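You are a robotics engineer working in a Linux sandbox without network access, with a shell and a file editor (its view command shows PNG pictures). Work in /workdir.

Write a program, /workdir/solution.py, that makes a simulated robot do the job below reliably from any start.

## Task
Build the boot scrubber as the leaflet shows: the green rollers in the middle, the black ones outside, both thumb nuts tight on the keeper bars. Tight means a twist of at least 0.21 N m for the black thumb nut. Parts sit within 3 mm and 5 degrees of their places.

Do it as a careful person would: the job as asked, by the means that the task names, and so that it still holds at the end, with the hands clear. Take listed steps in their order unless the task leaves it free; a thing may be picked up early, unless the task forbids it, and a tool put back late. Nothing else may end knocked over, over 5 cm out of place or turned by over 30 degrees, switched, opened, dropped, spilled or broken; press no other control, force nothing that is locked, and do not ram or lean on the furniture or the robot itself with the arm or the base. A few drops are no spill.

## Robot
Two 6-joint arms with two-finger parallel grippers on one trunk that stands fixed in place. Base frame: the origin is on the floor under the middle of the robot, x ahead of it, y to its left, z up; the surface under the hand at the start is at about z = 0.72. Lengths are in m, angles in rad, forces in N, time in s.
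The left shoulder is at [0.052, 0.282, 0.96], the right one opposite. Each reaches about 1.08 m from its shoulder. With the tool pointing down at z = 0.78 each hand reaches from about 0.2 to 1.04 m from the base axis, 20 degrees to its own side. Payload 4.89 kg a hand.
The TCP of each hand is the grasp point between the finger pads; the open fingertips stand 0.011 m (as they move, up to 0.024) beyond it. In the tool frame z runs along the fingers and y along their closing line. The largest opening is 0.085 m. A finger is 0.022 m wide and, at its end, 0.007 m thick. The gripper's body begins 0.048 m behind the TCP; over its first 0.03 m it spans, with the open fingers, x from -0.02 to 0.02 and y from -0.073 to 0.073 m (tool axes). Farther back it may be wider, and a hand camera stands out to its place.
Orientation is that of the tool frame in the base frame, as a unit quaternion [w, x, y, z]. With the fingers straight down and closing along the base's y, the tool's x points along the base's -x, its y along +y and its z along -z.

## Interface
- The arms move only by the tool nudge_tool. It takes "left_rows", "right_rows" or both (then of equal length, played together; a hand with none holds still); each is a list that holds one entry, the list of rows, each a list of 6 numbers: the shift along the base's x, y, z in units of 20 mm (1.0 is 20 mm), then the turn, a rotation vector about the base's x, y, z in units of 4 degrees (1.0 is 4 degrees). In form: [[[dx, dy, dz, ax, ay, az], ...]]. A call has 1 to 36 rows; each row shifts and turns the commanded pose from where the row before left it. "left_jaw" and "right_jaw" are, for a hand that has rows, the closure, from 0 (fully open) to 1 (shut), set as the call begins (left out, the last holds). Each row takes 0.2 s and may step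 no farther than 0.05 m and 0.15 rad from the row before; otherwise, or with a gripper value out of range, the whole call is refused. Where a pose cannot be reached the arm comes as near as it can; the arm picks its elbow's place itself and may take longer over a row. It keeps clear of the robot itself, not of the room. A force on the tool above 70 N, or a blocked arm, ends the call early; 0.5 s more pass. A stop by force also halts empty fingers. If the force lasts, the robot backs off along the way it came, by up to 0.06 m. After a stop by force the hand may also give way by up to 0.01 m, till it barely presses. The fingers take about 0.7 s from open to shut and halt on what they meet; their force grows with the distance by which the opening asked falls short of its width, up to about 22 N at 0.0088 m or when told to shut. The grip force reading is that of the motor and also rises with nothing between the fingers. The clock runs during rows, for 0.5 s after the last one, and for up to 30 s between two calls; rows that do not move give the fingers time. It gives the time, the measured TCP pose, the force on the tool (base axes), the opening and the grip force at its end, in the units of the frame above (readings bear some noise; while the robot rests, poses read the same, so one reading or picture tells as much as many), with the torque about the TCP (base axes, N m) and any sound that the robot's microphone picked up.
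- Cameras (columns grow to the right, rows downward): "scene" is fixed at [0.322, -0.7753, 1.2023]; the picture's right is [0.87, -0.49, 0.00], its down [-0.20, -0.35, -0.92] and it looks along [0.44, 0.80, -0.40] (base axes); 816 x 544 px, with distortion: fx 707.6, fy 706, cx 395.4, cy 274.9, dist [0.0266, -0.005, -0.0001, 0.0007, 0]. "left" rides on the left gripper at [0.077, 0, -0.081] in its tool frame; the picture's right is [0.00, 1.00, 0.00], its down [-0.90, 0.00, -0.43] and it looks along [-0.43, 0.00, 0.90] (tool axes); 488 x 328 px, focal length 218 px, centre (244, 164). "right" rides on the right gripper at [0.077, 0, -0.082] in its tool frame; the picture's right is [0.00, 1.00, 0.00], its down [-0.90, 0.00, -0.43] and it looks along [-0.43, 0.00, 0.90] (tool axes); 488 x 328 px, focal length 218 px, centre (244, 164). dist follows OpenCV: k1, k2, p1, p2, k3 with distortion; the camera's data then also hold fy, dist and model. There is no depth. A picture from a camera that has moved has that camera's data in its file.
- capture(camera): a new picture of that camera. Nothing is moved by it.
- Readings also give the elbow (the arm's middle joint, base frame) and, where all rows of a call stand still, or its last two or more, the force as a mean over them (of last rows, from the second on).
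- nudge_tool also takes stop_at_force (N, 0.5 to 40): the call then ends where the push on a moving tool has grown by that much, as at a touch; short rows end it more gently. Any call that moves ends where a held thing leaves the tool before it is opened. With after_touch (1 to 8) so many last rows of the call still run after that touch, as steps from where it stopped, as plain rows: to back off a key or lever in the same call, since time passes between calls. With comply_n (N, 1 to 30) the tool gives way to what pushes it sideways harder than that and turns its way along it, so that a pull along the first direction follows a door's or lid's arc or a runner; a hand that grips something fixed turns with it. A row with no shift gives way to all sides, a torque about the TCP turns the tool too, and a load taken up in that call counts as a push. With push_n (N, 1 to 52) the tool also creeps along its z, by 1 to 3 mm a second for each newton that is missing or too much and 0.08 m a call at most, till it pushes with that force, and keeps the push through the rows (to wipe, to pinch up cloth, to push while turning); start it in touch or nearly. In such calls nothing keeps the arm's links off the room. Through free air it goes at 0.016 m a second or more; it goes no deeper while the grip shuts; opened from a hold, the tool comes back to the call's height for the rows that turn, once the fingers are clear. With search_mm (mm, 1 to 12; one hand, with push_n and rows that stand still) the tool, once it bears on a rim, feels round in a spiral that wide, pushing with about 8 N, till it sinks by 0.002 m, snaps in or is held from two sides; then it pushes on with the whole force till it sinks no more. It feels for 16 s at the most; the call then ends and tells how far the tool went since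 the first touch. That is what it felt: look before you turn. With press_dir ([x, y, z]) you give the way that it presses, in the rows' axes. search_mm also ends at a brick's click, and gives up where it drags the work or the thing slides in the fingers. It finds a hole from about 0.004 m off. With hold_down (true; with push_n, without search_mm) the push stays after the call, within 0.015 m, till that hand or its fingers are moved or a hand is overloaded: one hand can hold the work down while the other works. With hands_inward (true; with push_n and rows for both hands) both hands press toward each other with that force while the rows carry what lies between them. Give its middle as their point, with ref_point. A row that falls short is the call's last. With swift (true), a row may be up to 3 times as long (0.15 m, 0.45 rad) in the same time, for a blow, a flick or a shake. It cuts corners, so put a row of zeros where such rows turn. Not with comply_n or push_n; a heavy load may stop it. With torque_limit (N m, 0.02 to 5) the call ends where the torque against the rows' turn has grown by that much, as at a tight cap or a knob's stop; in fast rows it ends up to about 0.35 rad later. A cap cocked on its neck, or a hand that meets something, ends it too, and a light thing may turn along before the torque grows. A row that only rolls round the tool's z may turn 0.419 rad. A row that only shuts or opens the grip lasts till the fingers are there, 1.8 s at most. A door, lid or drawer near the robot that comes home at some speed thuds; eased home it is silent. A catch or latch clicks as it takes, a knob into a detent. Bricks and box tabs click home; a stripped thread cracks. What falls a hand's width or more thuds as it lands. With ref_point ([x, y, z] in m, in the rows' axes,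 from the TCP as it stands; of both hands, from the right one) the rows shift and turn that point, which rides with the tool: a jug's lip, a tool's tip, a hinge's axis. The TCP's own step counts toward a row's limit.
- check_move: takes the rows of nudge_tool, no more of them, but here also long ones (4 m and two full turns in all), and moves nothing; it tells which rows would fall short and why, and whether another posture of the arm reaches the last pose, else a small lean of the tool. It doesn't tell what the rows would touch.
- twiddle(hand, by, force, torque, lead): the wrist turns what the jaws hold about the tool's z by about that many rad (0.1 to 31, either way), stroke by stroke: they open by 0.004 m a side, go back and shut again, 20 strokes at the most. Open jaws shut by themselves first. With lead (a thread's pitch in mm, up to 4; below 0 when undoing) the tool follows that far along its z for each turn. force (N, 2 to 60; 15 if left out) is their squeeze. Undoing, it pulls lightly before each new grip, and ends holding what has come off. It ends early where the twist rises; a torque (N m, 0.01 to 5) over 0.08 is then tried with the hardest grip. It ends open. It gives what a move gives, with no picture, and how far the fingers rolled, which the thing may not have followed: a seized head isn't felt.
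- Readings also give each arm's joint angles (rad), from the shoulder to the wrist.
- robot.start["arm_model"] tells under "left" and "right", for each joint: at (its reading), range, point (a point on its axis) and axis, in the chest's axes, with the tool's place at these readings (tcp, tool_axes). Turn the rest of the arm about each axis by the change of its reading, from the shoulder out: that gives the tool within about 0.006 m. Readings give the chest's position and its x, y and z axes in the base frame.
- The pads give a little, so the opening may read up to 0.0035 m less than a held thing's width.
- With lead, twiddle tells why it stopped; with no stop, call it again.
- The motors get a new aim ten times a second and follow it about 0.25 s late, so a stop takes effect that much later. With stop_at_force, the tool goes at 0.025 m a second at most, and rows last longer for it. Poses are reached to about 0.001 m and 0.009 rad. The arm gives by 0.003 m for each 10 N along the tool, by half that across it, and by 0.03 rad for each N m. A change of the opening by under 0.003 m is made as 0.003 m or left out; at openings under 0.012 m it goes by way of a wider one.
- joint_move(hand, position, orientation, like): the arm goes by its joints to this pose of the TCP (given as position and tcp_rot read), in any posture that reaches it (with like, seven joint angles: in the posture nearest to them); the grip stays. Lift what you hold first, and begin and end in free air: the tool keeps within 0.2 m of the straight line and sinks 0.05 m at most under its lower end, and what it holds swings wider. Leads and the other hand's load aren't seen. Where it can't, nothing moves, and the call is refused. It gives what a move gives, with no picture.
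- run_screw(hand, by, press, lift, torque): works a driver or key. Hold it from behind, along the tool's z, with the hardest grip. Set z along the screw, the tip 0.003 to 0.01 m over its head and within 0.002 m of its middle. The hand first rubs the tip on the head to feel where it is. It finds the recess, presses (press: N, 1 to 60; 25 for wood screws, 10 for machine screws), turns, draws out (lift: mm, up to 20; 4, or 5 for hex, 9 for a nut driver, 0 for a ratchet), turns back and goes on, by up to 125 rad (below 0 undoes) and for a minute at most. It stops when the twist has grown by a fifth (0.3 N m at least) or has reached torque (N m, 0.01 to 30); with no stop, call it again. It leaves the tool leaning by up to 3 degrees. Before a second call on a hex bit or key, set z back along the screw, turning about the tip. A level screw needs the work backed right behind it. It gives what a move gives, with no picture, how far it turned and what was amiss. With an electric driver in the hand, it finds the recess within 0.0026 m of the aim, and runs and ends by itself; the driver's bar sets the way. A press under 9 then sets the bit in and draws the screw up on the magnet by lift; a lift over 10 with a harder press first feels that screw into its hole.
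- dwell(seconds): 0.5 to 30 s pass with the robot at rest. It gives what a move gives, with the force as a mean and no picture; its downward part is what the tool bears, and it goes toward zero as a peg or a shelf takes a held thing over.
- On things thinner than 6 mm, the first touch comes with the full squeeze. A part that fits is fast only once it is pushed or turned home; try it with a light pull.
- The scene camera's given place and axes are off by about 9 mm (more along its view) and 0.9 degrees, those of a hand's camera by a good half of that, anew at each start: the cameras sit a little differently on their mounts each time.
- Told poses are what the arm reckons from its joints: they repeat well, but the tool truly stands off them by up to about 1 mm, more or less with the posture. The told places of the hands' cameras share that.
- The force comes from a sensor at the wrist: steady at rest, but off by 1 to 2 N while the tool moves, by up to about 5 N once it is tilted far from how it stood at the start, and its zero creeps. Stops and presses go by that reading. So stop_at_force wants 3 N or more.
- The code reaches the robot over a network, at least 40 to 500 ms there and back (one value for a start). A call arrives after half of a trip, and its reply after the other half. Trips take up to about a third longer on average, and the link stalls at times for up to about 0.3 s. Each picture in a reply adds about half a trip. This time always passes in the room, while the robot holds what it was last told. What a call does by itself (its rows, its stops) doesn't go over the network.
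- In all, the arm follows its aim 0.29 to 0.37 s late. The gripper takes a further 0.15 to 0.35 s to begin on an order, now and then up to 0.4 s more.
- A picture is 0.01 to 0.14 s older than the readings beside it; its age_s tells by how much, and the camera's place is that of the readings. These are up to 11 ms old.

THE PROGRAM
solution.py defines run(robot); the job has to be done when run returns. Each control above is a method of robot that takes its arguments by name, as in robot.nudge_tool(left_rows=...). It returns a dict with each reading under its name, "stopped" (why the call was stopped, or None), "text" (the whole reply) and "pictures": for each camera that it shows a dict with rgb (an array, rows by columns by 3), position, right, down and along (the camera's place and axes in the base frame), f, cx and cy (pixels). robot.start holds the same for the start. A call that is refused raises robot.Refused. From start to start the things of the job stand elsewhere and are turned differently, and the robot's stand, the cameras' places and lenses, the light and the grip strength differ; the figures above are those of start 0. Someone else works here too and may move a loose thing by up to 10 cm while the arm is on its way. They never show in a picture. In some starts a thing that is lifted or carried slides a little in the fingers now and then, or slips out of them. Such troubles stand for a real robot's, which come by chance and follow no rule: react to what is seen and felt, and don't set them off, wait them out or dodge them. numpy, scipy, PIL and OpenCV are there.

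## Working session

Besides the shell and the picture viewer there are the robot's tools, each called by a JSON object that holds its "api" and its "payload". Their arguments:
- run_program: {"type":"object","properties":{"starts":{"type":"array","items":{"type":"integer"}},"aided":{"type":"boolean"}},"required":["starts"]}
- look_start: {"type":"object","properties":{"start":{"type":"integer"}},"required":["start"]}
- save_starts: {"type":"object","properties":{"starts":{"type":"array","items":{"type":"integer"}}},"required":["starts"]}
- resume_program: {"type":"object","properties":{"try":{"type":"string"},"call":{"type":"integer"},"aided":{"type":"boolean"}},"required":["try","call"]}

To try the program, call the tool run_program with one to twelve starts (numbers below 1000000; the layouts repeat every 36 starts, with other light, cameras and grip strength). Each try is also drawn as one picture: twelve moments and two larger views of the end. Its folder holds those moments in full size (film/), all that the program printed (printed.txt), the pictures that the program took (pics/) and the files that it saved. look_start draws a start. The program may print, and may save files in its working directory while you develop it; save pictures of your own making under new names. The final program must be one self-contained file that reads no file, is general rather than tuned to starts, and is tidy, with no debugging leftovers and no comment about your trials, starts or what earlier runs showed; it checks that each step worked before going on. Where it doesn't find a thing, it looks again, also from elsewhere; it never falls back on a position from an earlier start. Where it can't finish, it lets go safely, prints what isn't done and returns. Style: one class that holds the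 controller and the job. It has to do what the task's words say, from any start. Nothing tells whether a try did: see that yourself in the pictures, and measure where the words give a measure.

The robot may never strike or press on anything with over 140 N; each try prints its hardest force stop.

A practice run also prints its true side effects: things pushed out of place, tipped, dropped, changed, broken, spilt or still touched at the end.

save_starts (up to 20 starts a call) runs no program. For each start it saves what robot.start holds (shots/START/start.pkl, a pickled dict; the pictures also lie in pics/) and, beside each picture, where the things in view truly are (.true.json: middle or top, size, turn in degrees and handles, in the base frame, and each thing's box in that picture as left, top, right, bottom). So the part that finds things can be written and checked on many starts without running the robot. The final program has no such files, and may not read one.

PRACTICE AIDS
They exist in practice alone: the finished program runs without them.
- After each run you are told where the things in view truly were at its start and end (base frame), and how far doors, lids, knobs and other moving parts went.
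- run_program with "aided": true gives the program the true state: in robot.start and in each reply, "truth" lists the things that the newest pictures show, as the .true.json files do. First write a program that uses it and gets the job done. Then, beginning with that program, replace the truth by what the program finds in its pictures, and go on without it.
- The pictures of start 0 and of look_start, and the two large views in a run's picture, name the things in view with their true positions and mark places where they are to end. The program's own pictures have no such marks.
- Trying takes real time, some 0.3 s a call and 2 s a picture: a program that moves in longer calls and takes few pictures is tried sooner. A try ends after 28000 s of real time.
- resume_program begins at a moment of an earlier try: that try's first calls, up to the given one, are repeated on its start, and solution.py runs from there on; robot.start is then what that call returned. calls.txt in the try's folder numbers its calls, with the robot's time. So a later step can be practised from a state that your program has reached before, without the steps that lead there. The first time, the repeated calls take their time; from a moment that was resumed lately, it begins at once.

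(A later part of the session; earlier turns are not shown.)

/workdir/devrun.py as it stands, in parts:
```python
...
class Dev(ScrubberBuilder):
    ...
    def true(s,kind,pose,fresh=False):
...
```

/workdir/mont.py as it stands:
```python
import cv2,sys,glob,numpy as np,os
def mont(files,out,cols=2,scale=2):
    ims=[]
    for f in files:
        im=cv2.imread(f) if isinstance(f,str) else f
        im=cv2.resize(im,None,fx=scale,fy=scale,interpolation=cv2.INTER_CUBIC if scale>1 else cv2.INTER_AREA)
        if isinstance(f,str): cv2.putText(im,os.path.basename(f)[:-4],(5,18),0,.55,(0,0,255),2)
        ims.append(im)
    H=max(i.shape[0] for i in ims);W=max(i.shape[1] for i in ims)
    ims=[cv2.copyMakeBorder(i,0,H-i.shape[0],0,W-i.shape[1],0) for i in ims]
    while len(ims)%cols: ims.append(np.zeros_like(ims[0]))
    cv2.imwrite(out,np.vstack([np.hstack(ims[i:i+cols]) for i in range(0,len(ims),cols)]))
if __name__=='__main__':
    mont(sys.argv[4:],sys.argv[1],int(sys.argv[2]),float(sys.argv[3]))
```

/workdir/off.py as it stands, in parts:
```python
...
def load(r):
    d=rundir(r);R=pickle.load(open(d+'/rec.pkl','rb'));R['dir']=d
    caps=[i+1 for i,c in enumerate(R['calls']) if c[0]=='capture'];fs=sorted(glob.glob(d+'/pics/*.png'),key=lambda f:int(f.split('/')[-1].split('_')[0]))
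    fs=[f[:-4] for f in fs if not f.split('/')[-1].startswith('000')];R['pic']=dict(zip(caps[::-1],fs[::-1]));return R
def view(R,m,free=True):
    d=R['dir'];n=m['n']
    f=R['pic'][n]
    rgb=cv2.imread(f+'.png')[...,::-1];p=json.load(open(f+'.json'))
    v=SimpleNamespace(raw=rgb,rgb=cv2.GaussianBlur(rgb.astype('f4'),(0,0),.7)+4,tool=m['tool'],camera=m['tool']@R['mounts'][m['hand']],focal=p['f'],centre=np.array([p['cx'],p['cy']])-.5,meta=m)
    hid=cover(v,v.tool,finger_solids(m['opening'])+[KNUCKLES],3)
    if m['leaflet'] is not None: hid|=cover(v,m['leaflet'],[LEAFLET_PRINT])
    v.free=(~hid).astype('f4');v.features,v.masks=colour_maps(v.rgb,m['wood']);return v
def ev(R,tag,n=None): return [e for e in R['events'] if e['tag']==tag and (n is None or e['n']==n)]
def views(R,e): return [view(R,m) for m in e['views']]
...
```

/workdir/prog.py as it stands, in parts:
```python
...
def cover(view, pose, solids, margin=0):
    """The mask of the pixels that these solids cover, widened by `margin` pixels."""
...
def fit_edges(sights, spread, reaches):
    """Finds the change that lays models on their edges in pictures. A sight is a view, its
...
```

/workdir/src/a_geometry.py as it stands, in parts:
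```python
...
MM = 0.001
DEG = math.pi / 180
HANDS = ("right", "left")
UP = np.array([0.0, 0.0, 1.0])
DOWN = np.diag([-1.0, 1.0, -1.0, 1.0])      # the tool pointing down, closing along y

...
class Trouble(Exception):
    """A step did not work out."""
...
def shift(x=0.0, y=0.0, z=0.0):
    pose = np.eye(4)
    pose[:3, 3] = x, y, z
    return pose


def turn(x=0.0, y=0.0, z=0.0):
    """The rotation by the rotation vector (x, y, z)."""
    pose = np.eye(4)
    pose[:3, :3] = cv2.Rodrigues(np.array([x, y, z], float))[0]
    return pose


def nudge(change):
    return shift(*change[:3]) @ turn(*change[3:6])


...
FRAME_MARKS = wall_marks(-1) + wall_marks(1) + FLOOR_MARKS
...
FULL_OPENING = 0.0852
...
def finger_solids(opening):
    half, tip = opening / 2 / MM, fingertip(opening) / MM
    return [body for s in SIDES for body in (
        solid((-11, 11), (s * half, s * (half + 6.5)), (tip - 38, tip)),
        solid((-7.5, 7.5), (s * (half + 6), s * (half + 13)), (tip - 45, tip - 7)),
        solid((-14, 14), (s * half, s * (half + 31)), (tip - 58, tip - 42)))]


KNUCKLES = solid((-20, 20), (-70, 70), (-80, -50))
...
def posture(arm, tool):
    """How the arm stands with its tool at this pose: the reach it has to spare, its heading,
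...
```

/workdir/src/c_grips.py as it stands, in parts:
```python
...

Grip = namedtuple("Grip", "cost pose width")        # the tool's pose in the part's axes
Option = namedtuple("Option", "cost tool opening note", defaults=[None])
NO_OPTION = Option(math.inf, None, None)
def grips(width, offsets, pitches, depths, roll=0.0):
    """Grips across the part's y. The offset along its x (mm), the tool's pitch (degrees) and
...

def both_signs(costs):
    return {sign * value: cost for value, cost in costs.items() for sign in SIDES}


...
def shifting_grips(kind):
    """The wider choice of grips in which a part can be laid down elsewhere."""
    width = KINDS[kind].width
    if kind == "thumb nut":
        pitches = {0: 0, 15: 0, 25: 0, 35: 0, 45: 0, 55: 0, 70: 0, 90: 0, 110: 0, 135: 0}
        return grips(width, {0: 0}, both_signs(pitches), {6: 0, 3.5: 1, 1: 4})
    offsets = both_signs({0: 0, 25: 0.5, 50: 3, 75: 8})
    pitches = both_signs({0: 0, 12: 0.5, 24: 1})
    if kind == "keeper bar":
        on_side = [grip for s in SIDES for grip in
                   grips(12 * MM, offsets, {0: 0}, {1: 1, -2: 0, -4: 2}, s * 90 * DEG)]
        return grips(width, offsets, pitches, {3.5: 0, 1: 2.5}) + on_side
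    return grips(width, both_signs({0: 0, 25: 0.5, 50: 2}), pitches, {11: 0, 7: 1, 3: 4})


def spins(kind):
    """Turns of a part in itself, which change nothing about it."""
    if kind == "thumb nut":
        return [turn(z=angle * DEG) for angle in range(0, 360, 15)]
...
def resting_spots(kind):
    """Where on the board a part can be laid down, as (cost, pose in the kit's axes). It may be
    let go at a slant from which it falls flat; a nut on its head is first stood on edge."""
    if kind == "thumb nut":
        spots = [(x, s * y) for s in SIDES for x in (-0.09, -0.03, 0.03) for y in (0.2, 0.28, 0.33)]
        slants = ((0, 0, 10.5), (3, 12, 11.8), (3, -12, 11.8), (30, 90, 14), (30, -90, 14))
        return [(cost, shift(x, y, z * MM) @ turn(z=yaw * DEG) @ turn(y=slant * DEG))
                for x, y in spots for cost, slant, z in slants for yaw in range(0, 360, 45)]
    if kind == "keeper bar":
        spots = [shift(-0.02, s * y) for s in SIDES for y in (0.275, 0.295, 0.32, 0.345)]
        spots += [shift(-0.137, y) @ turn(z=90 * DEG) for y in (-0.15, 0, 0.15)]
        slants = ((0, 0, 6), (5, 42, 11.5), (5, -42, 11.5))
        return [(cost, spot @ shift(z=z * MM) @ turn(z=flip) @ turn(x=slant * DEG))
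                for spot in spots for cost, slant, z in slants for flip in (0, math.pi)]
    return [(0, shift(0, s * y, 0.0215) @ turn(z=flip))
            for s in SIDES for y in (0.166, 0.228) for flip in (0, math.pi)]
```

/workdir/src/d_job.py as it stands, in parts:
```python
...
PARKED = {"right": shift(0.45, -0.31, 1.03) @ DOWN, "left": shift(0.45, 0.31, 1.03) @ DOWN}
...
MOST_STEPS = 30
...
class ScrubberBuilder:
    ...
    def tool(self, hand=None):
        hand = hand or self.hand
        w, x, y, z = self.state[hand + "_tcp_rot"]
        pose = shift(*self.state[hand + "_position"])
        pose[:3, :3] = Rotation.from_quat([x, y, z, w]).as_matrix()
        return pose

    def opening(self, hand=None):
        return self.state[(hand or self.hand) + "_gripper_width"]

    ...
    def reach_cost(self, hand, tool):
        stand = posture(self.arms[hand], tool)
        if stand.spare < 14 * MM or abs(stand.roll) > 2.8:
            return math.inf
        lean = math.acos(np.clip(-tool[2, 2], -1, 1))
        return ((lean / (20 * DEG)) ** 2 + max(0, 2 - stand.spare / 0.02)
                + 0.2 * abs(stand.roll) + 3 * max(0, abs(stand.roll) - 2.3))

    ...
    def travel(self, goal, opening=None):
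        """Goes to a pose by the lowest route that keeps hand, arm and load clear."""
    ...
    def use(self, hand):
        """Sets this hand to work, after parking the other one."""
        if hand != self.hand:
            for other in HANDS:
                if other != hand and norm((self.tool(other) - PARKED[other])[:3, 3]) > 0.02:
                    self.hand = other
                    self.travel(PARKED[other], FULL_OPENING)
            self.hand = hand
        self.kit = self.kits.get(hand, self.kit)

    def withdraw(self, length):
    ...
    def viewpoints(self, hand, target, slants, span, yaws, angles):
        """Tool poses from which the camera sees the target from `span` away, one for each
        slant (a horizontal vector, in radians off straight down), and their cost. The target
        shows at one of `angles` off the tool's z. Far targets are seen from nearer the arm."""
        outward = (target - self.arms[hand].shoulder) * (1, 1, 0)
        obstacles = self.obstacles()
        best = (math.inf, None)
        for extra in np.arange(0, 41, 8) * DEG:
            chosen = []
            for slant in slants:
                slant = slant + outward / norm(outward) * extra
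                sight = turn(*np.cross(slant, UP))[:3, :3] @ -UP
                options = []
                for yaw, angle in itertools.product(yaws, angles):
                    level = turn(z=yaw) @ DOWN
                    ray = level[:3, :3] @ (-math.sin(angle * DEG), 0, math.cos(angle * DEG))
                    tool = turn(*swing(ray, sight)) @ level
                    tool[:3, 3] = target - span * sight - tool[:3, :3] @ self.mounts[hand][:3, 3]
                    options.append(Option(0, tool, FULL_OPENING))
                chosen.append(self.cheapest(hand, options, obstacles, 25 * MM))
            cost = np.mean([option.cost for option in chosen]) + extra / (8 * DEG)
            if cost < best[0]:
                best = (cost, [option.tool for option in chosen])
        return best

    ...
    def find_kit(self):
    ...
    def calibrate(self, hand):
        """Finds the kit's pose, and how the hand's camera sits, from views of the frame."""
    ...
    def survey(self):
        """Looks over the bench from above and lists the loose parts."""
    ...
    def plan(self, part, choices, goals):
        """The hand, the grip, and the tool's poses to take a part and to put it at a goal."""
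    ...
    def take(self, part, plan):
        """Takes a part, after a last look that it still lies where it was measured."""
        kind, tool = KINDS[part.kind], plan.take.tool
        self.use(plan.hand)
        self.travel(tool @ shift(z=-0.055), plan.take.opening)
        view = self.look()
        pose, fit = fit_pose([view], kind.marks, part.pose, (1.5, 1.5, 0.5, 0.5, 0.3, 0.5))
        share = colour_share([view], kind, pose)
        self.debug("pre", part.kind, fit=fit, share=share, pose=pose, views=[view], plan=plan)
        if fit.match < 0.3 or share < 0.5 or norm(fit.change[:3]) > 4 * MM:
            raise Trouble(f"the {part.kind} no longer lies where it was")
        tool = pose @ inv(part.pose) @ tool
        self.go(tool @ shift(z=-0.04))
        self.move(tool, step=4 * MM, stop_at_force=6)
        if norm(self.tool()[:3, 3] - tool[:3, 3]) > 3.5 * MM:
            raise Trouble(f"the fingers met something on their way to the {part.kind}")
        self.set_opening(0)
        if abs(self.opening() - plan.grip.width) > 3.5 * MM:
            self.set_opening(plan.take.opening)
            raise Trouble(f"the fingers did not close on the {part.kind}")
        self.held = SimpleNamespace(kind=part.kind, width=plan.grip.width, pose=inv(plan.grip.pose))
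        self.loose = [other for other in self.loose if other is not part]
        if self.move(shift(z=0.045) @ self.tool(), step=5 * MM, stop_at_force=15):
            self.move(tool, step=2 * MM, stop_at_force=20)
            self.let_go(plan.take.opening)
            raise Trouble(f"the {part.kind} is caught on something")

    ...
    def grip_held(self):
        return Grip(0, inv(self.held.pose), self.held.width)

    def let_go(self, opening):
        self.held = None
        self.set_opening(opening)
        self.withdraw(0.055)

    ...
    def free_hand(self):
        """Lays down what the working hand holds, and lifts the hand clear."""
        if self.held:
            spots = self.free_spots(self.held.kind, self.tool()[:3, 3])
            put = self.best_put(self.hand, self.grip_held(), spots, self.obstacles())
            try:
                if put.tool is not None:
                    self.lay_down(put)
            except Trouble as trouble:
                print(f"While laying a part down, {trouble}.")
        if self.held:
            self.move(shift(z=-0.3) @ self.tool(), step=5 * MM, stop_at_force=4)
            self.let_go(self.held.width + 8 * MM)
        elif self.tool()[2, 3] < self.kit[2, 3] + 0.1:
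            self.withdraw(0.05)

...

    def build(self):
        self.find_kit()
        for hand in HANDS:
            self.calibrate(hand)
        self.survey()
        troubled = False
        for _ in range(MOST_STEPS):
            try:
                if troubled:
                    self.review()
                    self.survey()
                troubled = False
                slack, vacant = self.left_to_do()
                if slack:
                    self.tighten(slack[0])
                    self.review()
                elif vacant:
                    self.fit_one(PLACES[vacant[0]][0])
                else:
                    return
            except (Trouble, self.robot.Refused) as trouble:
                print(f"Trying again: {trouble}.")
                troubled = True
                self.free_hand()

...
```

```bash
cd /workdir && cat devrun.py exp1.py lg.sh sm.py off.py pl.py mk.sh; cat layouts.txt | head -60
```

```text
import copy,pickle,time,traceback,importlib,os
import numpy as np
import prog
from prog import *
np.set_printoptions(precision=1,suppress=True,linewidth=200,sign=' ')
class Rec:
    def __init__(s,robot):
        s.robot=robot;s.start=robot.start;s.Refused=robot.Refused;s.n=0;s.truth=robot.start.get('truth');s.calls=[]
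    def __getattr__(s,name):
        def f(**kw):
            r=getattr(s.robot,name)(**kw);s.n+=1
            if r.get('truth') is not None: s.truth=r['truth']
            s.calls.append((name,{k:v for k,v in kw.items() if 'rows' not in k},{k:v for k,v in r.items() if k not in('pictures','text')},r['text'][-400:] if r.get('stopped') else ''))
            return r
        return f
TN={'green roller':'green brush','black roller':'black brush','keeper bar':'keeper bar','thumb nut':'thumb nut'}
SNAP='mounts woods kit kits hand held loose leaflet cloth fitted twists'.split()
class Dev(ScrubberBuilder):
    def __init__(s,robot):
        s.events=[];s.log=open('log.txt','w',buffering=1);super().__init__(robot)
    def make_view(s,hand,picture):
        v=super().make_view(hand,picture)
        v.meta=dict(n=s.robot.n,hand=hand,tool=v.tool,camera=v.camera,opening=s.opening(hand),wood=s.woods[hand],truth=s.robot.truth,leaflet=s.leaflet,kit=s.kit)
        return v
    def true(s,kind,pose,fresh=False):
        if s.robot.start.get('truth') is None: return ''
        if fresh: s.robot.capture(camera=s.hand)
        kind=[k for k in TN if k in kind][0]
        T=[t for t in s.robot.truth or [] if TN[kind] in t['name']]
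        if not T: return 'no truth'
        c=moved(pose,[0,0,-.0025*(kind=='thumb nut')]);t=min(T,key=lambda t:norm(c-t['centre']))
        out=f"err{(c-t['centre'])*1000}"
        if kind!='thumb nut': out+=' dyaw %.1f'%((math.atan2(pose[1,0],pose[0,0])/DEG-t['yaw']+90*(kind=='keeper bar')+90)%180-90)
        if 'roller' not in kind: out+=' tilt %.0f/%s'%(angle_between(pose[:3,2],UP)/DEG,t['tilt'])
        return out
    def debug(s,tag,*a,**k):
        e=dict(k,tag=tag,a=a,n=s.robot.n,kit=s.kit,fitted=set(s.fitted))
        if 'views' in k: e['views']=[v.meta for v in k['views']]
        if 'plan' in k: e.pop('plan')
        e.pop('marks',None)
        if 'fit' in k: e['fit']=tuple(k['fit'])
        e['snap']=copy.deepcopy({k:getattr(s,k) for k in SNAP if hasattr(s,k)})
        s.events.append(e)
        h=s.hand;o=f"{s.robot.n:3d} t{s.state['time_s']:.0f} {(h or '-')[0]} {tag} {' '.join(map(str,a))}"
        if 'fit' in k:
            f=k['fit'];o+=f" m{f.match:.2f} n{f.points:.0f} d{f.change[:3]*1000}{f.change[3:6]/DEG}"
            if tag=='calib': o+=f" kit{f.change[6:9]*1000} {f.change[9]/DEG:.2f} views {len(k['views'])}"
        for key in('share','score'):
            if key in k: o+=f" {key} {k[key]:.2f}"
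        if tag in('inspect','pre','held','sits'): o+=' '+s.true(a[0],k['pose'])
        if tag=='held': o+=f" other {k['other']:.2f} {k['slid'][:3,3]*1000} {math.asin(k['slid'][0,2])/DEG:.0f} start {s.true(a[0],k['start'])}"
        if tag=='follow' and s.robot.truth:
            T=[t for t in s.robot.truth if t['name'].endswith('frame')]
            if T: o+=f" err{(k['pose'][:3,3]-T[0]['centre']+[0,0,.031])*1000} {math.atan2(k['pose'][1,0],k['pose'][0,0])/DEG:.2f}"
        if tag=='leaflet': o+=f" {(inv(s.kit)@k['pose'])[:2,3]*1000} {math.atan2(k['pose'][1,0],k['pose'][0,0])/DEG:.0f}"
        if tag=='pre':
            p=k['plan'];o+=f"\n      plan {p.cost:.1f} grip{p.grip.pose[:3,3]*1000} pitch{math.asin(p.grip.pose[0,2])/DEG:.0f} take c{p.take.cost:.1f} w{p.take.opening*1000:.0f} lean{math.acos(min(1,-p.take.tool[2,2]))/DEG:.0f} put c{p.put.cost:.1f} w{p.put.opening*1000:.0f} lean{math.acos(min(1,-p.put.tool[2,2]))/DEG:.0f} {p.put.note[1]}"
        if tag=='survey':
            o+=' '+'; '.join(f"{p.kind[:2]}{(inv(s.kit)@p.pose)[:3,3].round(3)*1000}s{p.score:.2f}m{p.match:.2f}".replace('. ',' ').replace('.]',']').replace('  ',' ') for p in s.loose)
        if 'height' in k: o+=f" h{k['height']*1000:.1f} F{s.state[h+'_contact_force']} T{s.state[h+'_ft_torque']} w{s.opening()*1000:.1f} g{s.state[h+'_gripper_force']} {(s.state['stopped'] or '')[:60]}"
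        if tag=='twiddle': o+=f" rolled {s.state.get('fingers rolled')}"
        if tag=='twist': o+=' '+' '.join('%.2f'%t for t in k['twists'])
        print(o,file=s.log)
def run(robot,cls=Dev,resume=None,action=None):
    rec=Rec(robot)
    if resume:
        r,n=resume;R=pickle.load(open(f'/workdir/runs/{r}/rec.pkl','rb'));st=robot.start
        rec.start=dict(R['start'],pictures=pickle.load(open(f'/workdir/shots/{int(r.split("start")[1])%36}/start.pkl','rb'))['pictures'])
        b=cls(rec);b.told_mounts=R.get('told',b.told_mounts)
        e=[e for e in R['events'] if e['n']<=n][-1]
        for k,v in e.get('snap',dict(mounts=R['mounts'],kit=e['kit'],fitted=e['fitted'])).items(): setattr(b,k,v)
        b.state=rec.dwell(seconds=.5);rec.start['truth']=st.get('truth',[]) if R['start'].get('truth') is not None else None
        if action: b.run=lambda:action(b)
        else: b.set_up=lambda:None
    else: b=cls(rec)
    prog.print=lambda *a:print(f'{rec.n:3d} >>',*a,file=b.log)
    t=time.process_time()
    try: b.run()
    except Exception: traceback.print_exc(file=b.log);print('CRASH')
    print('cpu %.0f'%(time.process_time()-t),file=b.log)
    pickle.dump(dict(events=b.events,calls=rec.calls,mounts=b.mounts,told=b.told_mounts,start={k:v for k,v in rec.start.items() if k!='pictures'}),open('rec.pkl','wb'))
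    print([l.strip()[:90] for l in open('log.txt') if '>>' in l and 'Not done' not in l][:6],len(b.fitted),{k[0]:round(v,2) for k,v in b.twists.items()})
from devrun import *
def action(b):
    b.kits={'left':b.kit};b.hand='left';b.survey()
    part=[p for p in b.loose if p.kind=='green roller'][0];part=b.inspect(part)
    P=part.pose if part.pose[1,0]>0 else part.pose@turn(z=math.pi)
    def show(tag):
        b.robot.capture(camera='left');t=[t for t in b.robot.truth if 'green' in t['name'] and t['centre'][0]>.93]
        print(tag,b.tool()[:3,3].round(4).tolist(),b.opening(),b.state['left_contact_force'],b.state['left_ft_torque'],[(x['centre'],x['yaw'],x['foot_top_z']) for x in t],file=b.log)
    opts=[Option(0,P@turn(x=r*DEG)@shift(x=.101)@turn(y=p*DEG)@shift(z=fingertip(.007)-.006)@turn(z=f)@DOWN,.016) for r in(-32,-28,-24,24,28,32) for f in(0,math.pi) for p in (0,)]
    o=b.cheapest('left',opts,b.obstacles(part));print(o.cost,o.tool,file=b.log)
    b.travel(o.tool@shift(z=-.05),.016);b.move(o.tool,step=4*MM,stop_at_force=6);show('down')
    b.set_opening(0);show('shut')
    b.move(shift(-.012,0,.04)@b.tool(),step=5*MM,stop_at_force=15);show('up')
    b.state=b.robot.dwell(seconds=10);show('10s')
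    b.move(shift(-.01,.01,.04)@b.tool(),step=5*MM,stop_at_force=15);show('up')
    b.state=b.robot.dwell(seconds=10);show('10s')
    b.robot.capture(camera='scene')
def run(robot):
    import devrun
    devrun.run(robot,resume=('015_start2',99),action=action)
#!/bin/sh
# lg.sh run from to
awk -v a=$2 -v b=$3 '{ if ($1+0>0) n=$1+0; if (n>=a && n<=b) print }' runs/$1/log.txt | sed 's/  */ /g; s/\[ /[/g; s/stopped in row//; s/ (left hand): the//; s/ (right hand): the//;s/force on the tool change.*/F/' | cut -c1-${4:-210}
import sys,glob,re
for r in sys.argv[1:]:
  for d in sorted(glob.glob(f'runs/{r}*')):
    L=[re.sub(r'\[ ','[',re.sub(' +',' ',l.strip())) for l in open(d+'/log.txt')]
    print('==',d)
    def vec(l,key):
        m=re.search(key+r'\[([^\]]*)\]',l);return [float(x) for x in m.group(1).split()] if m else [0,0,0]
    for i,l in enumerate(L):
        w=l.split();tag=w[3] if len(w)>3 else '';m=re.search(r' m(\d\.\d\d) ',l);m=float(m.group(1)) if m else 1
        e=max(map(abs,vec(l,'err')));show='>>' in l and 'Built' not in l or 'Error' in l or 'File' in l
        if tag=='calib': show=m<.85
        if tag in('inspect','pre','held'): show=m<.55 or e>2.2
        if tag=='held': show|=max(map(abs,vec(l,'start err')))>2.2
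        if tag=='follow': show=m<.6 or e>1.7
        if tag=='sits': show=m<.5 or sum(x*x for x in vec(l,' d'))>2.2**2 or float(re.search(r'share (\S+)',l).group(1))<.55
        if tag in('insert','search'): show=tag=='search' or abs(float(re.search(r' h(\S+)',l).group(1)))>1.6
        if tag=='bears': show='torque grew' not in l
        if w[0]=='plan': show=float(w[1])>5
        if show: print(re.sub(r'stopped in row| \((left|right) hand\): the|force on the tool change.*',' ',l)[:190])
import pickle,glob,json,time,sys
from prog import *
from mont import mont
np.set_printoptions(precision=1,suppress=True,linewidth=170)
def rundir(r): return sorted(glob.glob(f'/workdir/runs/{int(r):03d}_start*'))[0] if str(r).isdigit() else f'/workdir/runs/{r}'
def load(r):
    d=rundir(r);R=pickle.load(open(d+'/rec.pkl','rb'));R['dir']=d
    caps=[i+1 for i,c in enumerate(R['calls']) if c[0]=='capture'];fs=sorted(glob.glob(d+'/pics/*.png'),key=lambda f:int(f.split('/')[-1].split('_')[0]))
    fs=[f[:-4] for f in fs if not f.split('/')[-1].startswith('000')];R['pic']=dict(zip(caps[::-1],fs[::-1]));return R
def view(R,m,free=True):
    d=R['dir'];n=m['n']
    f=R['pic'][n]
    rgb=cv2.imread(f+'.png')[...,::-1];p=json.load(open(f+'.json'))
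    v=SimpleNamespace(raw=rgb,rgb=cv2.GaussianBlur(rgb.astype('f4'),(0,0),.7)+4,tool=m['tool'],camera=m['tool']@R['mounts'][m['hand']],focal=p['f'],centre=np.array([p['cx'],p['cy']])-.5,meta=m)
    hid=cover(v,v.tool,finger_solids(m['opening'])+[KNUCKLES],3)
    if m['leaflet'] is not None: hid|=cover(v,m['leaflet'],[LEAFLET_PRINT])
    v.free=(~hid).astype('f4');v.features,v.masks=colour_maps(v.rgb,m['wood']);return v
def ev(R,tag,n=None): return [e for e in R['events'] if e['tag']==tag and (n is None or e['n']==n)]
def views(R,e): return [view(R,m) for m in e['views']]
def draw(v,items,scale=2,reach=2,crop=None,feature=None):
    base=v.raw[...,::-1].copy()
    if feature:
        f=v.features[feature] if feature in v.features else v.masks[feature];lo,hi=np.percentile(f,[.2,99.8]);base=np.repeat(np.clip((f-lo)/(hi-lo+1e-9)*255,0,255).astype('u1')[...,None],3,2)
    im=cv2.resize(base,None,fx=scale,fy=scale,interpolation=cv2.INTER_CUBIC)
    cs,_=cv2.findContours(cv2.resize((v.free<.5).astype('u1'),None,fx=scale,fy=scale,interpolation=0),1,1);cv2.drawContours(im,cs,-1,(255,0,255),1)
    for marks,pose in items:
        T=inv(v.camera)@pose
        P,n,l,w,there=find_edges(v,marks,T,reach);uv=project(v,moved(T,P));e=(uv*n).sum(1)-l
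        for q,t,ee in zip(uv,there,e):
            cv2.circle(im,tuple(int(round(a)) for a in (q+.5)*scale-.5),1,(0,255,0) if t and abs(ee)<.7 else (0,255,255) if t else (0,0,255),-1)
    if crop is not None:
        c,w,h=crop;u=project(v,moved(inv(v.camera),c))*scale
        im=cv2.getRectSubPix(im,(int(w*scale),int(h*scale)),tuple(map(float,u)))
    return im
from off import *
def builder(R,e,hands=HANDS):
    s=int(R['dir'].split('start')[-1])%36
    b=ScrubberBuilder(SimpleNamespace(start=pickle.load(open(f'shots/{s}/start.pkl','rb'))))
    b.kit=e['kit'];b.kits={h:e['kit'] for h in hands};b.mounts=R['mounts'];b.fitted=set(e['fitted']);b.hand=hands[0]
    b.leaflet=e['views'][0]['leaflet'];return b
def show(p):
    if p.cost==math.inf: return 'none'
    return f"{p.hand} {p.cost:.1f} grip{p.grip.pose[:3,3]*1000} w{p.grip.width*1000:.0f} pitch{math.asin(p.grip.pose[0,2])/DEG:.0f} take c{p.take.cost:.1f} w{p.take.opening*1000:.0f} z{p.take.tool[:3,2]/DEG} put c{p.put.cost:.1f} w{p.put.opening*1000:.0f} lean{math.acos(min(1,-p.put.tool[2,2]))/DEG:.0f} {p.put.note[1]}"
cd /workdir && cat src/a_geometry.py src/b_vision.py src/c_grips.py src/d_job.py > prog.py
== 0 [0.5987, 0.2528, 1.0823] [0.6509, -0.2797, 1.0483] [0.0, 0.0, 0.9599] [1.0, -0.0004, 0.0] scene [ 0.322  -0.7753  1.2023]
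    black brush roller [0.773, -0.288, 0.754] [0.22, 0.037, 0.037] 0.0 0 [0.735, 0.772]
    black brush roller [0.773, 0.106, 0.754] [0.22, 0.037, 0.037] 0.0 0 [0.735, 0.772]
    black thumb nut [0.856, -0.397, 0.74] [0.028, 0.028, 0.016] 46.0 0 [0.732, 0.748]
    black thumb nut [0.867, 0.309, 0.74] [0.028, 0.028, 0.016] 6.0 0 [0.732, 0.748]
    blue work t-shirt [0.855, 0.452, 0.774] None None None None
    boot scrubber frame [0.773, -0.06, 0.763] [0.22, 0.22, 0.062] -90.0 0 [0.732, 0.794]
    boot scrubber kit board [0.763, -0.06, 0.739] [0.75, 0.29, 0.038] -90.0 0 [0.72, 0.758]
    green brush roller [0.773, -0.226, 0.754] [0.22, 0.037, 0.037] 0.0 0 [0.735, 0.772]
    green brush roller [0.773, 0.168, 0.754] [0.22, 0.037, 0.037] 0.0 0 [0.735, 0.772]
    yellow keeper bar [0.682, 0.239, 0.738] [0.02, 0.22, 0.012] 103.0 0 [0.732, 0.744]
    yellow keeper bar [0.773, -0.35, 0.738] [0.02, 0.22, 0.012] -90.0 0 [0.732, 0.744]
== 1 [0.6328, 0.3527, 1.0526] [0.5389, -0.1526, 1.0828] [0.0001, 0.0001, 0.9601] [1.0, 0.0, 0.0] scene [ 0.3337 -0.7699  1.173 ]
    black brush roller [0.723, -0.288, 0.754] [0.22, 0.037, 0.037] 0.0 0 [0.735, 0.772]
    black brush roller [0.723, 0.106, 0.754] [0.22, 0.037, 0.037] 0.0 0 [0.735, 0.772]
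    black thumb nut [0.819, -0.409, 0.74] [0.028, 0.028, 0.016] -5.0 0 [0.732, 0.748]
    black thumb nut [0.881, 0.224, 0.728] [0.028, 0.028, 0.016] 22.0 0 [0.72, 0.736]
    blue work t-shirt [0.804, 0.453, 0.774] None None None None
    boot scrubber frame [0.723, -0.06, 0.763] [0.22, 0.22, 0.062] -90.0 0 [0.732, 0.794]
    boot scrubber kit board [0.713, -0.06, 0.739] [0.75, 0.29, 0.038] -90.0 0 [0.72, 0.758]
    green brush roller [0.723, 0.168, 0.754] [0.22, 0.037, 0.037] 0.0 0 [0.735, 0.772]
    green brush roller [0.876, -0.146, 0.738] [0.22, 0.037, 0.037] 90.0 0 [0.72, 0.757]
    yellow keeper bar [0.723, -0.35, 0.738] [0.02, 0.22, 0.012] -90.0 0 [0.732, 0.744]
    yellow keeper bar [0.752, 0.289, 0.738] [0.02, 0.22, 0.012] -91.0 0 [0.732, 0.744]
== 2 [0.6083, 0.424, 1.0264] [0.6284, -0.1274, 0.9813] [0.0001, -0.0, 0.9602] [1.0, -0.0004, 0.0] scene [ 0.2085 -0.6299  1.1159]
    black brush roller [0.873, -0.238, 0.754] [0.22, 0.037, 0.037] 0.0 0 [0.735, 0.772]
    black brush roller [0.873, 0.156, 0.754] [0.22, 0.037, 0.037] 0.0 0 [0.735, 0.772]
    black thumb nut [0.908, -0.381, 0.74] [0.028, 0.028, 0.016] -88.0 0 [0.732, 0.748]
    black thumb nut [0.938, 0.364, 0.74] [0.028, 0.028, 0.016] 180.0 0 [0.732, 0.748]
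    blue work t-shirt [0.955, 0.502, 0.774] None None None None
    boot scrubber frame [0.873, -0.01, 0.763] [0.22, 0.22, 0.062] -90.0 0 [0.732, 0.794]
    boot scrubber kit board [0.863, -0.01, 0.739] [0.75, 0.29, 0.038] -90.0 0 [0.72, 0.758]
    green brush roller [0.873, -0.176, 0.754] [0.22, 0.037, 0.037] 0.0 0 [0.735, 0.772]
    green brush roller [1.035, 0.073, 0.738] [0.22, 0.037, 0.037] -89.0 30 [0.713, 0.763]
    yellow keeper bar [0.79, 0.303, 0.738] [0.02, 0.22, 0.012] -76.0 0 [0.732, 0.744]
    yellow keeper bar [0.873, -0.3, 0.738] [0.02, 0.22, 0.012] -90.0 0 [0.732, 0.744]
== 3 [0.6191, 0.3725, 1.049] [0.6469, -0.1828, 1.0246] [0.0, 0.0, 0.9601] [1.0, -0.0004, 0.0] scene [ 0.1097 -0.6067  1.1415]
    black brush roller [0.823, -0.288, 0.754] [0.22, 0.037, 0.037] 0.0 0 [0.735, 0.772]
    black brush roller [0.823, 0.106, 0.754] [0.22, 0.037, 0.037] 0.0 0 [0.735, 0.772]
    black thumb nut [0.812, -0.465, 0.728] [0.028, 0.028, 0.016] -69.0 0 [0.72, 0.736]
    black thumb nut [0.821, 0.297, 0.74] [0.028, 0.028, 0.016] -39.0 0 [0.732, 0.748]
    blue work t-shirt [0.905, 0.452, 0.774] None None None None
    boot scrubber frame [0.823, -0.06, 0.763] [0.22, 0.22, 0.062] -90.0 0 [0.732, 0.794]
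    boot scrubber kit board [0.813, -0.06, 0.739] [0.75, 0.29, 0.038] -90.0 0 [0.72, 0.758]
    green brush roller [0.823, -0.226, 0.754] [0.22, 0.037, 0.037] 0.0 0 [0.735, 0.772]
    green brush roller [0.823, 0.168, 0.754] [0.22, 0.037, 0.037] 0.0 0 [0.735, 0.772]
    yellow keeper bar [0.823, -0.35, 0.738] [0.02, 0.22, 0.012] -90.0 0 [0.732, 0.744]
    yellow keeper bar [0.823, 0.23, 0.738] [0.02, 0.22, 0.012] -90.0 0 [0.732, 0.744]
== 4 [0.5517, 0.3104, 1.062] [0.6684, -0.1744, 0.9977] [-0.0, 0.0001, 0.9598] [1.0, -0.0004, 0.0] scene [-0.0038 -0.539   1.2543]
    black brush roller [0.723, -0.288, 0.754] [0.22, 0.037, 0.037] 0.0 0 [0.735, 0.772]
    black brush roller [0.723, 0.106, 0.754] [0.22, 0.037, 0.037] 0.0 0 [0.735, 0.772]
    black thumb nut [0.823, -0.458, 0.728] [0.028, 0.028, 0.016] -154.0 0 [0.72, 0.736]
    black thumb nut [0.842, 0.326, 0.73] [0.028, 0.028, 0.016] -100.0 39 [0.713, 0.747]
    blue work t-shirt [0.805, 0.452, 0.774] None None None None
    boot scrubber frame [0.723, -0.06, 0.763] [0.22, 0.22, 0.062] -90.0 0 [0.732, 0.794]
    boot scrubber kit board [0.713, -0.06, 0.739] [0.75, 0.29, 0.038] -90.0 0 [0.72, 0.758]
    boot scrubber leaflet [1.008, -0.011, 0.853] [0.42, 0.193, 0.265] -100.0 0 [0.72, 0.985]
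    green brush roller [0.723, -0.226, 0.754] [0.22, 0.037, 0.037] 0.0 0 [0.735, 0.772]
    green brush roller [0.723, 0.168, 0.754] [0.22, 0.037, 0.037] 0.0 0 [0.735, 0.772]
    yellow keeper bar [0.682, 0.271, 0.738] [0.02, 0.22, 0.012] 103.0 0 [0.732, 0.744]
```

```bash
cd /workdir && cat lay.py; cat > lay2.py <<'E'
import glob,json,math,pickle
import numpy as np
for s in range(36):
    T={}
    for f in sorted(glob.glob(f'shots/{s}/pics/*.true.json')):
        d=json.load(open(f))
        L=d if isinstance(d,list) else d.get('things',d)
        for t in L:
            T[(t['name'],tuple(np.round(t.get('centre',t.get('top',[0,0,0])),3)))]=t
    fr=[t for t in T.values() if t['name'].endswith('frame')][0]
    c=np.array(fr['centre']);yaw=math.radians(fr['yaw']+90);R=np.array([[math.cos(yaw),math.sin(yaw)],[-math.sin(yaw),math.cos(yaw)]])
    st=pickle.load(open(f'shots/{s}/start.pkl','rb'))
    o=f"{s:2d} ({c[0]:.2f},{c[1]:.2f}) {fr['yaw']+90:.0f} |"
    for t in T.values():
        n=t['name']
        if 'centre' not in t or not any(k in n for k in('roller','nut','bar')): continue
        p=R@(np.array(t['centre'])-c)[:2]*1000;z=(t['centre'][2]-.732)*1000;dy=((t['yaw'] or 0)-fr['yaw']-90+90)%180-90
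        if 'roller' in n and abs(p[0])<3 and abs(z-22)<2: continue
        if 'bar' in n and abs(p[0])<3 and abs(abs(p[1])-290)<3 and not t['tilt']: continue
        if 'nut' in n and abs(z-8)<1 and not t['tilt'] and abs(p[0])<110: continue
        o+=f" {n.split()[0][:2]}{n.split()[-1][0]}({p[0]:.0f},{p[1]:.0f},{z:.0f})"+(f"y{dy:.0f}" if 'nut' not in n else '')+(f"t{t['tilt']}" if t['tilt'] else '')
    print(o)
E
python3 lay2.py
```

```text
import json,pickle,sys
import numpy as np
def things(s):
    th={}
    for c in ['scene','left','right']:
        for t in json.load(open(f'shots/{s}/pics/000_{c}.true.json'))['things']:
            th[(t['name'],tuple(t['centre']))]=t
    return list(th.values())
if __name__=='__main__':
  for s in range(36):
    th=things(s)
    fr=[t for t in th if t['name'].endswith('frame')]
    bl=[t for t in th if t['name']=='black brush roller']
    if fr: f=np.array(fr[0]['centre']); fy=fr[0]['yaw']
    else:
        f=np.mean([t['centre'] for t in bl],0)+[0,0.031,0]; fy=None
    out=f'{s:2d} F({f[0]:.3f},{f[1]:.3f},{fy})'
    for t in sorted(th,key=lambda t:(t['name'],t['centre'][1])):
        n=t['name']; r=np.array(t['centre'])-f
        k={'black brush roller':'K','green brush roller':'G','yellow keeper bar':'B','black thumb nut':'N','boot scrubber leaflet':'L'}.get(n)
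        if k is None:
            if n not in('boot scrubber frame','boot scrubber kit board','blue work t-shirt'): out+=' ?'+n
            continue
        if k in 'KGB' and abs(r[0])<0.002 and min(abs(abs(r[1])-v) for v in (.166,.228,.29))<.002: continue
        out+=f" {k}({r[0]*1000:.0f},{r[1]*1000:.0f},z{t['centre'][2]*1000-720:.0f}"+(f",y{t['yaw']:.0f}" if k!='N' else '')+(f",T{t['tilt']}" if t['tilt'] and k!='G' else '')+')'
    print(out, len(th))
 0 (0.77,-0.06) 0 | yeb(-91,299,6)y-77
 1 (0.72,-0.06) 0 | grr(153,-86,6)y-90 yeb(29,349,6)y89 bln(158,284,-4)
 2 (0.87,-0.01) 0 | grr(162,83,6)y-89t30 yeb(-83,313,6)y-76
 3 (0.82,-0.06) 0 | bln(-11,-405,-4)
 4 (0.72,-0.06) 0 | yeb(-41,331,6)y-77 bln(119,386,-2)t39 bln(100,-398,-4)
 5 (0.72,-0.06) 0 |
 6 (0.77,-0.06) 0 | yeb(-23,-289,6)y-86 bln(40,-396,-4)
 7 (0.72,-0.01) 0 | grr(155,-460,7)y7t139 yeb(11,-278,6)y89 bln(134,335,8) bln(1,-411,-4)
 8 (0.77,-0.06) 0 | yeb(58,279,6)y-86 bln(149,170,-4)
 9 (0.77,-0.06) 0 | yeb(-78,328,6)y60 bln(150,126,-4)
10 (0.72,-0.01) 0 | yeb(-67,287,6)y-88 bln(6,-409,-4)Traceback (most recent call last):
  File "/workdir/lay2.py", line 10, in <module>
    fr=[t for t in T.values() if t['name'].endswith('frame')][0]
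       ~~~~~~~~~~~~~~~~~~~~~~~~~~~~~~~~~~~~~~~~~~~~~~~~~~~~~~^^^
IndexError: list index out of range
```

View /workdir/start0/pics/000_scene.png

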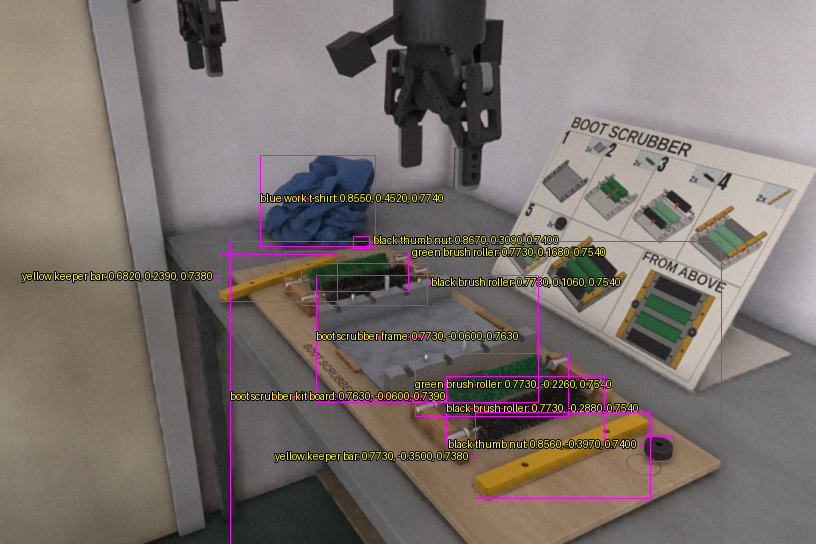

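```bash
cd /workdir && python3 lay.py
```

```text
 0 F(0.773,-0.060,-90.0) N(83,-337,z20) N(94,369,z20) B(-91,299,z18,y103) 11
 1 F(0.723,-0.060,-90.0) N(96,-349,z20) N(158,284,z8) G(153,-86,z18,y90) B(29,349,z18,y-91) 11
 2 F(0.873,-0.010,-90.0) N(35,-371,z20) N(65,374,z20) G(162,83,z18,y-89) B(-83,313,z18,y-76) 11
 3 F(0.823,-0.060,-90.0) N(-11,-405,z8) N(-2,357,z20) 11
 4 F(0.723,-0.060,-90.0) N(100,-398,z8) N(119,386,z10,T39) L(285,49,z133,y-100) B(-41,331,z18,y103) 12
 5 F(0.723,-0.060,-90.0) N(101,-360,z20) N(-39,367,z20) L(331,-52,z133,y-88) 12
 6 F(0.773,-0.060,-90.0) N(40,-396,z8) N(-82,332,z20) B(-23,-289,z18,y-86) 11
 7 F(0.723,-0.010,-90.0) N(1,-411,z8) N(134,335,z20) G(155,-460,z19,y7) B(11,-278,z18,y89) 11
 8 F(0.773,-0.060,-90.0) N(28,-366,z20) N(149,170,z8) B(58,279,z18,y94) 11
 9 F(0.773,-0.060,-90.0) N(38,-347,z20) N(150,126,z8) B(-78,328,z18,y60) 10
10 F(0.723,-0.010,-90.0) N(6,-409,z8) N(81,364,z20) B(-67,287,z18,y92) 11
11 F(0.823,-0.010,None) N(29,-334,z20) N(46,371,z20) B(112,275,z18,y-91) 9
12 F(0.723,-0.010,-90.0) N(85,-369,z20) N(-62,358,z20) 11
13 F(0.773,-0.060,-90.0) N(83,-366,z20) N(149,295,z10,T21) B(57,-293,z18,y94) B(-63,358,z18,y-94) 11
14 F(0.773,-0.060,-90.0) K(159,-174,z18,y-94) N(-11,-389,z10,T20) N(151,171,z8) 11
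15 F(0.723,-0.010,-90.0) N(78,-390,z14,T90) N(13,397,z14,T90) 11
16 F(0.723,0.040,-90.0) K(104,-422,z18,y171) N(76,-347,z20) N(41,374,z20) 11
17 F(0.773,-0.060,-90.0) N(23,-358,z20) N(151,242,z8) 10
18 F(0.723,-0.060,-90.0) N(73,-414,z8) N(57,388,z10,T39) B(142,205,z17,y29,T170) 11
19 F(0.723,-0.060,-90.0) N(57,-414,z8) N(157,223,z8) 11
20 F(0.773,-0.060,-90.0) N(21,-373,z20) N(158,168,z8) B(53,313,z18,y103) 11
21 F(0.773,-0.010,-90.0) N(-9,-406,z8) N(-66,356,z20) 11
22 F(0.723,0.040,-90.0) N(10,-385,z13,T61) N(154,220,z8) B(30,331,z18,y-109) 11
23 F(0.589,0.433,-45.0) K(161,-161,z34,y45) K(-117,118,z34,y45) N(322,-186,z20) N(-126,334,z10,T24) G(117,-117,z34,y45) G(-161,162,z34,y45) B(205,-205,z18,y-45) B(-286,156,z18,y-47) 10
24 F(0.823,-0.060,-90.0) N(-54,-384,z14,T90) N(24,338,z20) 10
25 F(0.823,0.040,-90.0) N(18,-340,z20) N(-13,361,z20) 11
26 F(0.773,-0.060,-90.0) N(81,-403,z8) N(-75,346,z20) 11
27 F(0.773,-0.060,-90.0) N(18,-406,z8) N(-64,349,z20) 11
28 F(0.723,-0.010,-90.0) N(91,-415,z8) N(114,344,z20) 11
29 F(0.773,-0.010,-90.0) N(5,-353,z20) N(-16,336,z20) 11
30 F(0.773,-0.060,-90.0) N(7,-420,z8) N(68,362,z20) G(160,-200,z19,y88) B(-26,287,z18,y-96) 11
31 F(0.823,-0.010,-90.0) N(21,-360,z20) N(115,341,z20) G(42,268,z30,y14) B(165,81,z10,y-5,T90) 11
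32 F(0.773,-0.060,-90.0) N(31,-359,z20) N(-21,390,z14,T90) 11
33 F(0.823,0.040,None) N(16,-395,z8) N(113,362,z20) B(-17,332,z18,y-58) 8
34 F(0.823,-0.060,-90.0) K(186,-276,z18,y-87,T120) N(80,-409,z8) N(-20,354,z20) 11
35 F(0.823,0.040,-90.0) N(-3,-389,z10,T21) N(157,211,z8) B(79,-296,z18,y91) B(84,343,z18,y-78) 10
```

```bash
cd /workdir && cp -r src src_bak1 && python3 - <<'E'
import re
def sub(f,a,b,n=1):
    s=open(f).read();assert s.count(a)>=1,(f,a);assert n==0 or s.count(a)==n,(f,a,s.count(a));open(f,'w').write(s.replace(a,b))
C='src/c_grips.py';D='src/d_job.py'
sub(C,'''Grip = namedtuple("Grip", "cost pose width")        # the tool's pose in the part's axes
''','''# A grip's pose is the tool's in the part's axes. Its width may shrink by its slack, where the
# part turns to lie square between the pads.
Grip = namedtuple("Grip", "cost pose width slack", defaults=[0.0])
''')
sub(C,'''def both_signs(costs):''','''def skewed_bar_grips(roll, across, high, skews, offsets, pitches, depths):
    """Grips on two faces of a bar, `across` mm apart and `high` mm high, that the pads meet at
    one of the angles in `skews` (degrees: cost)."""
    found = []
    for skew, cost in skews.items():
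        width = (across * math.cos(skew * DEG) + high * abs(math.sin(skew * DEG))) * MM
        found += [grip._replace(cost=grip.cost + cost, slack=width - across * MM)
                  for grip in grips(width, offsets, pitches, depths, (roll + skew) * DEG)]
    return found


def both_signs(costs):''')
sub(C,'''    offsets = both_signs({0: 0, 25: 0.5, 50: 3, 75: 8})
    pitches = both_signs({0: 0, 12: 0.5, 24: 1})
    if kind == "keeper bar":
        on_side = [grip for s in SIDES for grip in
                   grips(12 * MM, offsets, {0: 0}, {1: 1, -2: 0, -4: 2}, s * 90 * DEG)]
        return grips(width, offsets, pitches, {3.5: 0, 1: 2.5}) + on_side
    return grips(width, both_signs({0: 0, 25: 0.5, 50: 2}), pitches, {11: 0, 7: 1, 3: 4})
''','''    pitches = both_signs({0: 0, 12: 0.5, 24: 1})
    if kind == "keeper bar":
        offsets = both_signs({0: 0, 25: 0.5, 50: 3, 75: 8})
        skews = both_signs({0: 0, 12: 3, 24: 6})
        on_side = [grip for roll in (-90, 90) for grip in
                   skewed_bar_grips(roll, 12, 20, skews, offsets, {0: 0}, {1: 1, -2: 0, -4: 2})]
        return on_side + skewed_bar_grips(0, 20, 12, skews, offsets, pitches, {3.5: 0, 1: 2.5})
    on_journal = grips(7 * MM, both_signs({101: 8}), both_signs({0: 0, 12: 1}), {6: 0})
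    return on_journal + grips(width, both_signs({0: 0, 25: 0.5, 50: 2}), pitches,
                              {11: 0, 7: 1, 3: 4})
''')
sub(C,'''    return [(0, shift(0, s * y, 0.0215) @ turn(z=flip))
            for s in SIDES for y in (0.166, 0.228) for flip in (0, math.pi)]
''','''    spots = [(cost, y, z) for y in (0.166, 0.228) for cost, z in ((0, 0.0215), (4, 0.035))]
    spots += [(3, y, 0.0185) for y in (0.285, 0.31, 0.335)]
    return [(cost, shift(0, s * y, z)) for s in SIDES for cost, y, z in spots]
''')
sub(D,'''        stand = posture(self.arms[hand], tool)
        if stand.spare < 14 * MM or abs(stand.roll) > 2.8:
            return math.inf
''','''        stand = posture(self.arms[hand], tool)
        from_idle_hand = norm(stand.links[:, :2] - PARKED[OTHER[hand]][:2, 3], axis=1).min()
        if stand.spare < 14 * MM or abs(stand.roll) > 2.8 or from_idle_hand < 0.22:
            return math.inf
''')
sub('src/a_geometry.py','''HANDS = ("right", "left")
''','''HANDS = ("right", "left")
OTHER = {"right": "left", "left": "right"}
''')
sub(D,'''        if hand != self.hand:
            for other in HANDS:
                if other != hand and norm((self.tool(other) - PARKED[other])[:3, 3]) > 0.02:
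                    self.hand = other
                    self.travel(PARKED[other], FULL_OPENING)
            self.hand = hand
        self.kit = self.kits.get(hand, self.kit)
''','''        idle = OTHER[hand]
        if norm((self.tool(idle) - PARKED[idle])[:3, 3]) > 0.02:
            self.hand = idle
            self.travel(PARKED[idle], FULL_OPENING)
        self.hand = hand
        self.kit = self.kits.get(hand, self.kit)
''')
sub(D,'''        shows at one of `angles` off the tool's z. Far targets are seen from nearer the arm."""
''','''        shows at one of `angles` off the tool's z. Far targets are seen from nearer the arm,
        and hemmed-in ones from farther away."""
''')
sub(D,'''        for extra in np.arange(0, 41, 8) * DEG:
            chosen = []
''','''        for farther, extra in itertools.product((0, 0.06, 0.12), np.arange(0, 41, 8) * DEG):
            cost = farther / 0.015 + extra / (8 * DEG)
            if cost >= best[0]:
                continue
            chosen = []
''')
sub(D,'''                    tool[:3, 3] = target - span * sight - tool[:3, :3] @ self.mounts[hand][:3, 3]
''','''                    tool[:3, 3] = (target - (span + farther) * sight
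                                   - tool[:3, :3] @ self.mounts[hand][:3, 3])
''')
sub(D,'''            cost = np.mean([option.cost for option in chosen]) + extra / (8 * DEG)
''','''            cost += np.mean([option.cost for option in chosen])
''')
sub(D,'''        if abs(self.opening() - plan.grip.width) > 3.5 * MM:
''','''        narrowest = plan.grip.width - plan.grip.slack
        if not narrowest - 3.5 * MM < self.opening() < plan.grip.width + 3.5 * MM:
''')
sub(D,'''width=plan.grip.width, pose=inv(plan.grip.pose))''','''width=narrowest, pose=inv(plan.grip.pose))''')
sub(D,'''        return Grip(0, inv(self.held.pose), self.held.width)''','''        return Grip(0, inv(self.held.pose), max(self.held.width, self.opening()))''')
sub(D,'''            self.let_go(self.held.width + 8 * MM)''','''            self.let_go(self.opening() + 8 * MM)''')
sub(D,'''    def build(self):
        self.find_kit()
        for hand in HANDS:
            self.calibrate(hand)
        self.survey()
        troubled = False
        for _ in range(MOST_STEPS):
            try:
                if troubled:
''','''    def set_up(self):
        """Finds the kit, calibrates each hand that can work at it, and lists the parts."""
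        self.find_kit()
        for hand in HANDS:
            try:
                self.calibrate(hand)
            except Trouble as trouble:
                print(f"Going on without the {hand} hand: {trouble}.")
        if not self.kits:
            raise Trouble("neither hand has measured the frame")
        self.survey()

    def build(self):
        troubled = False
        for _ in range(MOST_STEPS):
            try:
                if not self.kits:
                    self.set_up()
                elif troubled:
''')
E
sh mk.sh; cat > t6.py <<'E'
from off import *
import time
R=load('015_start2')
e=ev(R,'calib')[0]
print(e['a'],e['fit'][1],e['fit'][0][:3]*1000,e['fit'][0][6:9]*1000)
R['mounts']=dict(R['told']) if 'told' in R else R['mounts']
vs=views(R,e)
for v,m in zip(vs,e['views']):
    v.camera=m['camera'];v.free=(~cover(v,v.tool,finger_solids(m['opening'])+[KNUCKLES],14)).astype('f4')
kit0=e['kit']
spread = [4 * MM] * 3 + [0.5 * DEG] * 3 + [6 * MM, 6 * MM, 1 * MM, 1.5 * DEG]
for x,y,a in [(0,0,0)]+list(itertools.product((-7,7),(-7,7),(-1.3,1.3))):
    base=kit0@shift(x*MM,y*MM)@turn(z=a*DEG)
    kit=lambda c: base @ shift(*c[6:9]) @ turn(z=c[9])
    sights = [(view, FRAME_MARKS, lambda c, view=view: inv(view.camera @ nudge(c)) @ kit(c)) for view in vs]
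    for reach in (10,16):
        t=time.process_time();f=fit_edges(sights,spread,(reach,reach,8,5,3,2,2));print(x,y,a,reach,'%.2f'%f.match,(inv(kit0)@kit(f.change))[:3,3]*1000,f.change[:3]*1000,'%.1fs'%(time.process_time()-t))
E
python3 t6.py
```

```text
('right',) 0.4047549040898233 [-2.9  6.2  9.9] [7.5 1.6 1.1]
0 0 0 10 0.40 [7.5 1.6 1.1] [-2.9  6.3 10. ] 0.1s
0 0 0 16 0.40 [7.5 1.6 1.1] [-2.9  6.2  9.9] 0.1s
-7 -7 -1.3 10 0.30 [-2.5 -7.4 -0.4] [-3.   2.9 -2.6] 0.1s
-7 -7 -1.3 16 0.33 [-0.8 -8.  -0.6] [-3.8  3.2 -1.3] 0.1s
-7 -7 1.3 10 0.33 [-3.9 -8.8  0. ] [-2.8  2.   0.9] 0.1s
-7 -7 1.3 16 0.93 [ 7.8  0.4 -0.9] [  7.3   1.  -17.9] 0.1s
-7 7 -1.3 10 0.45 [-4.8 13.   0.7] [3.9 0.3 8.9] 0.1s
-7 7 -1.3 16 0.45 [-4.8 13.   0.6] [4.  0.3 9. ] 0.1s
-7 7 1.3 10 0.45 [-4.9 12.9  0.6] [3.9 0.3 9. ] 0.1s
-7 7 1.3 16 0.45 [-4.9 12.9  0.6] [3.9 0.2 9. ] 0.1s
7 -7 -1.3 10 0.93 [ 7.8  0.4 -0.9] [  7.4   1.  -17.9] 0.1s
7 -7 -1.3 16 0.93 [ 7.8  0.4 -0.9] [  7.4   1.  -17.9] 0.1s
7 -7 1.3 10 0.93 [ 7.9  0.4 -0.9] [  7.3   1.  -17.9] 0.1s
7 -7 1.3 16 0.93 [ 7.8  0.4 -0.9] [  7.3   1.  -17.9] 0.1s
7 7 -1.3 10 0.40 [7.7 1.6 1.2] [-2.1  6.7  9.6] 0.1s
7 7 -1.3 16 0.20 [8.8 5.8 0.1] [ 4.  -1.4  1. ] 0.1s
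7 7 1.3 10 0.37 [6.2 0.5 1.4] [-0.9 -7.6 -0.8] 0.1s
7 7 1.3 16 0.40 [ 5.7 -0.3  0.3] [ -2.4 -10.3  -0.9] 0.1s
```

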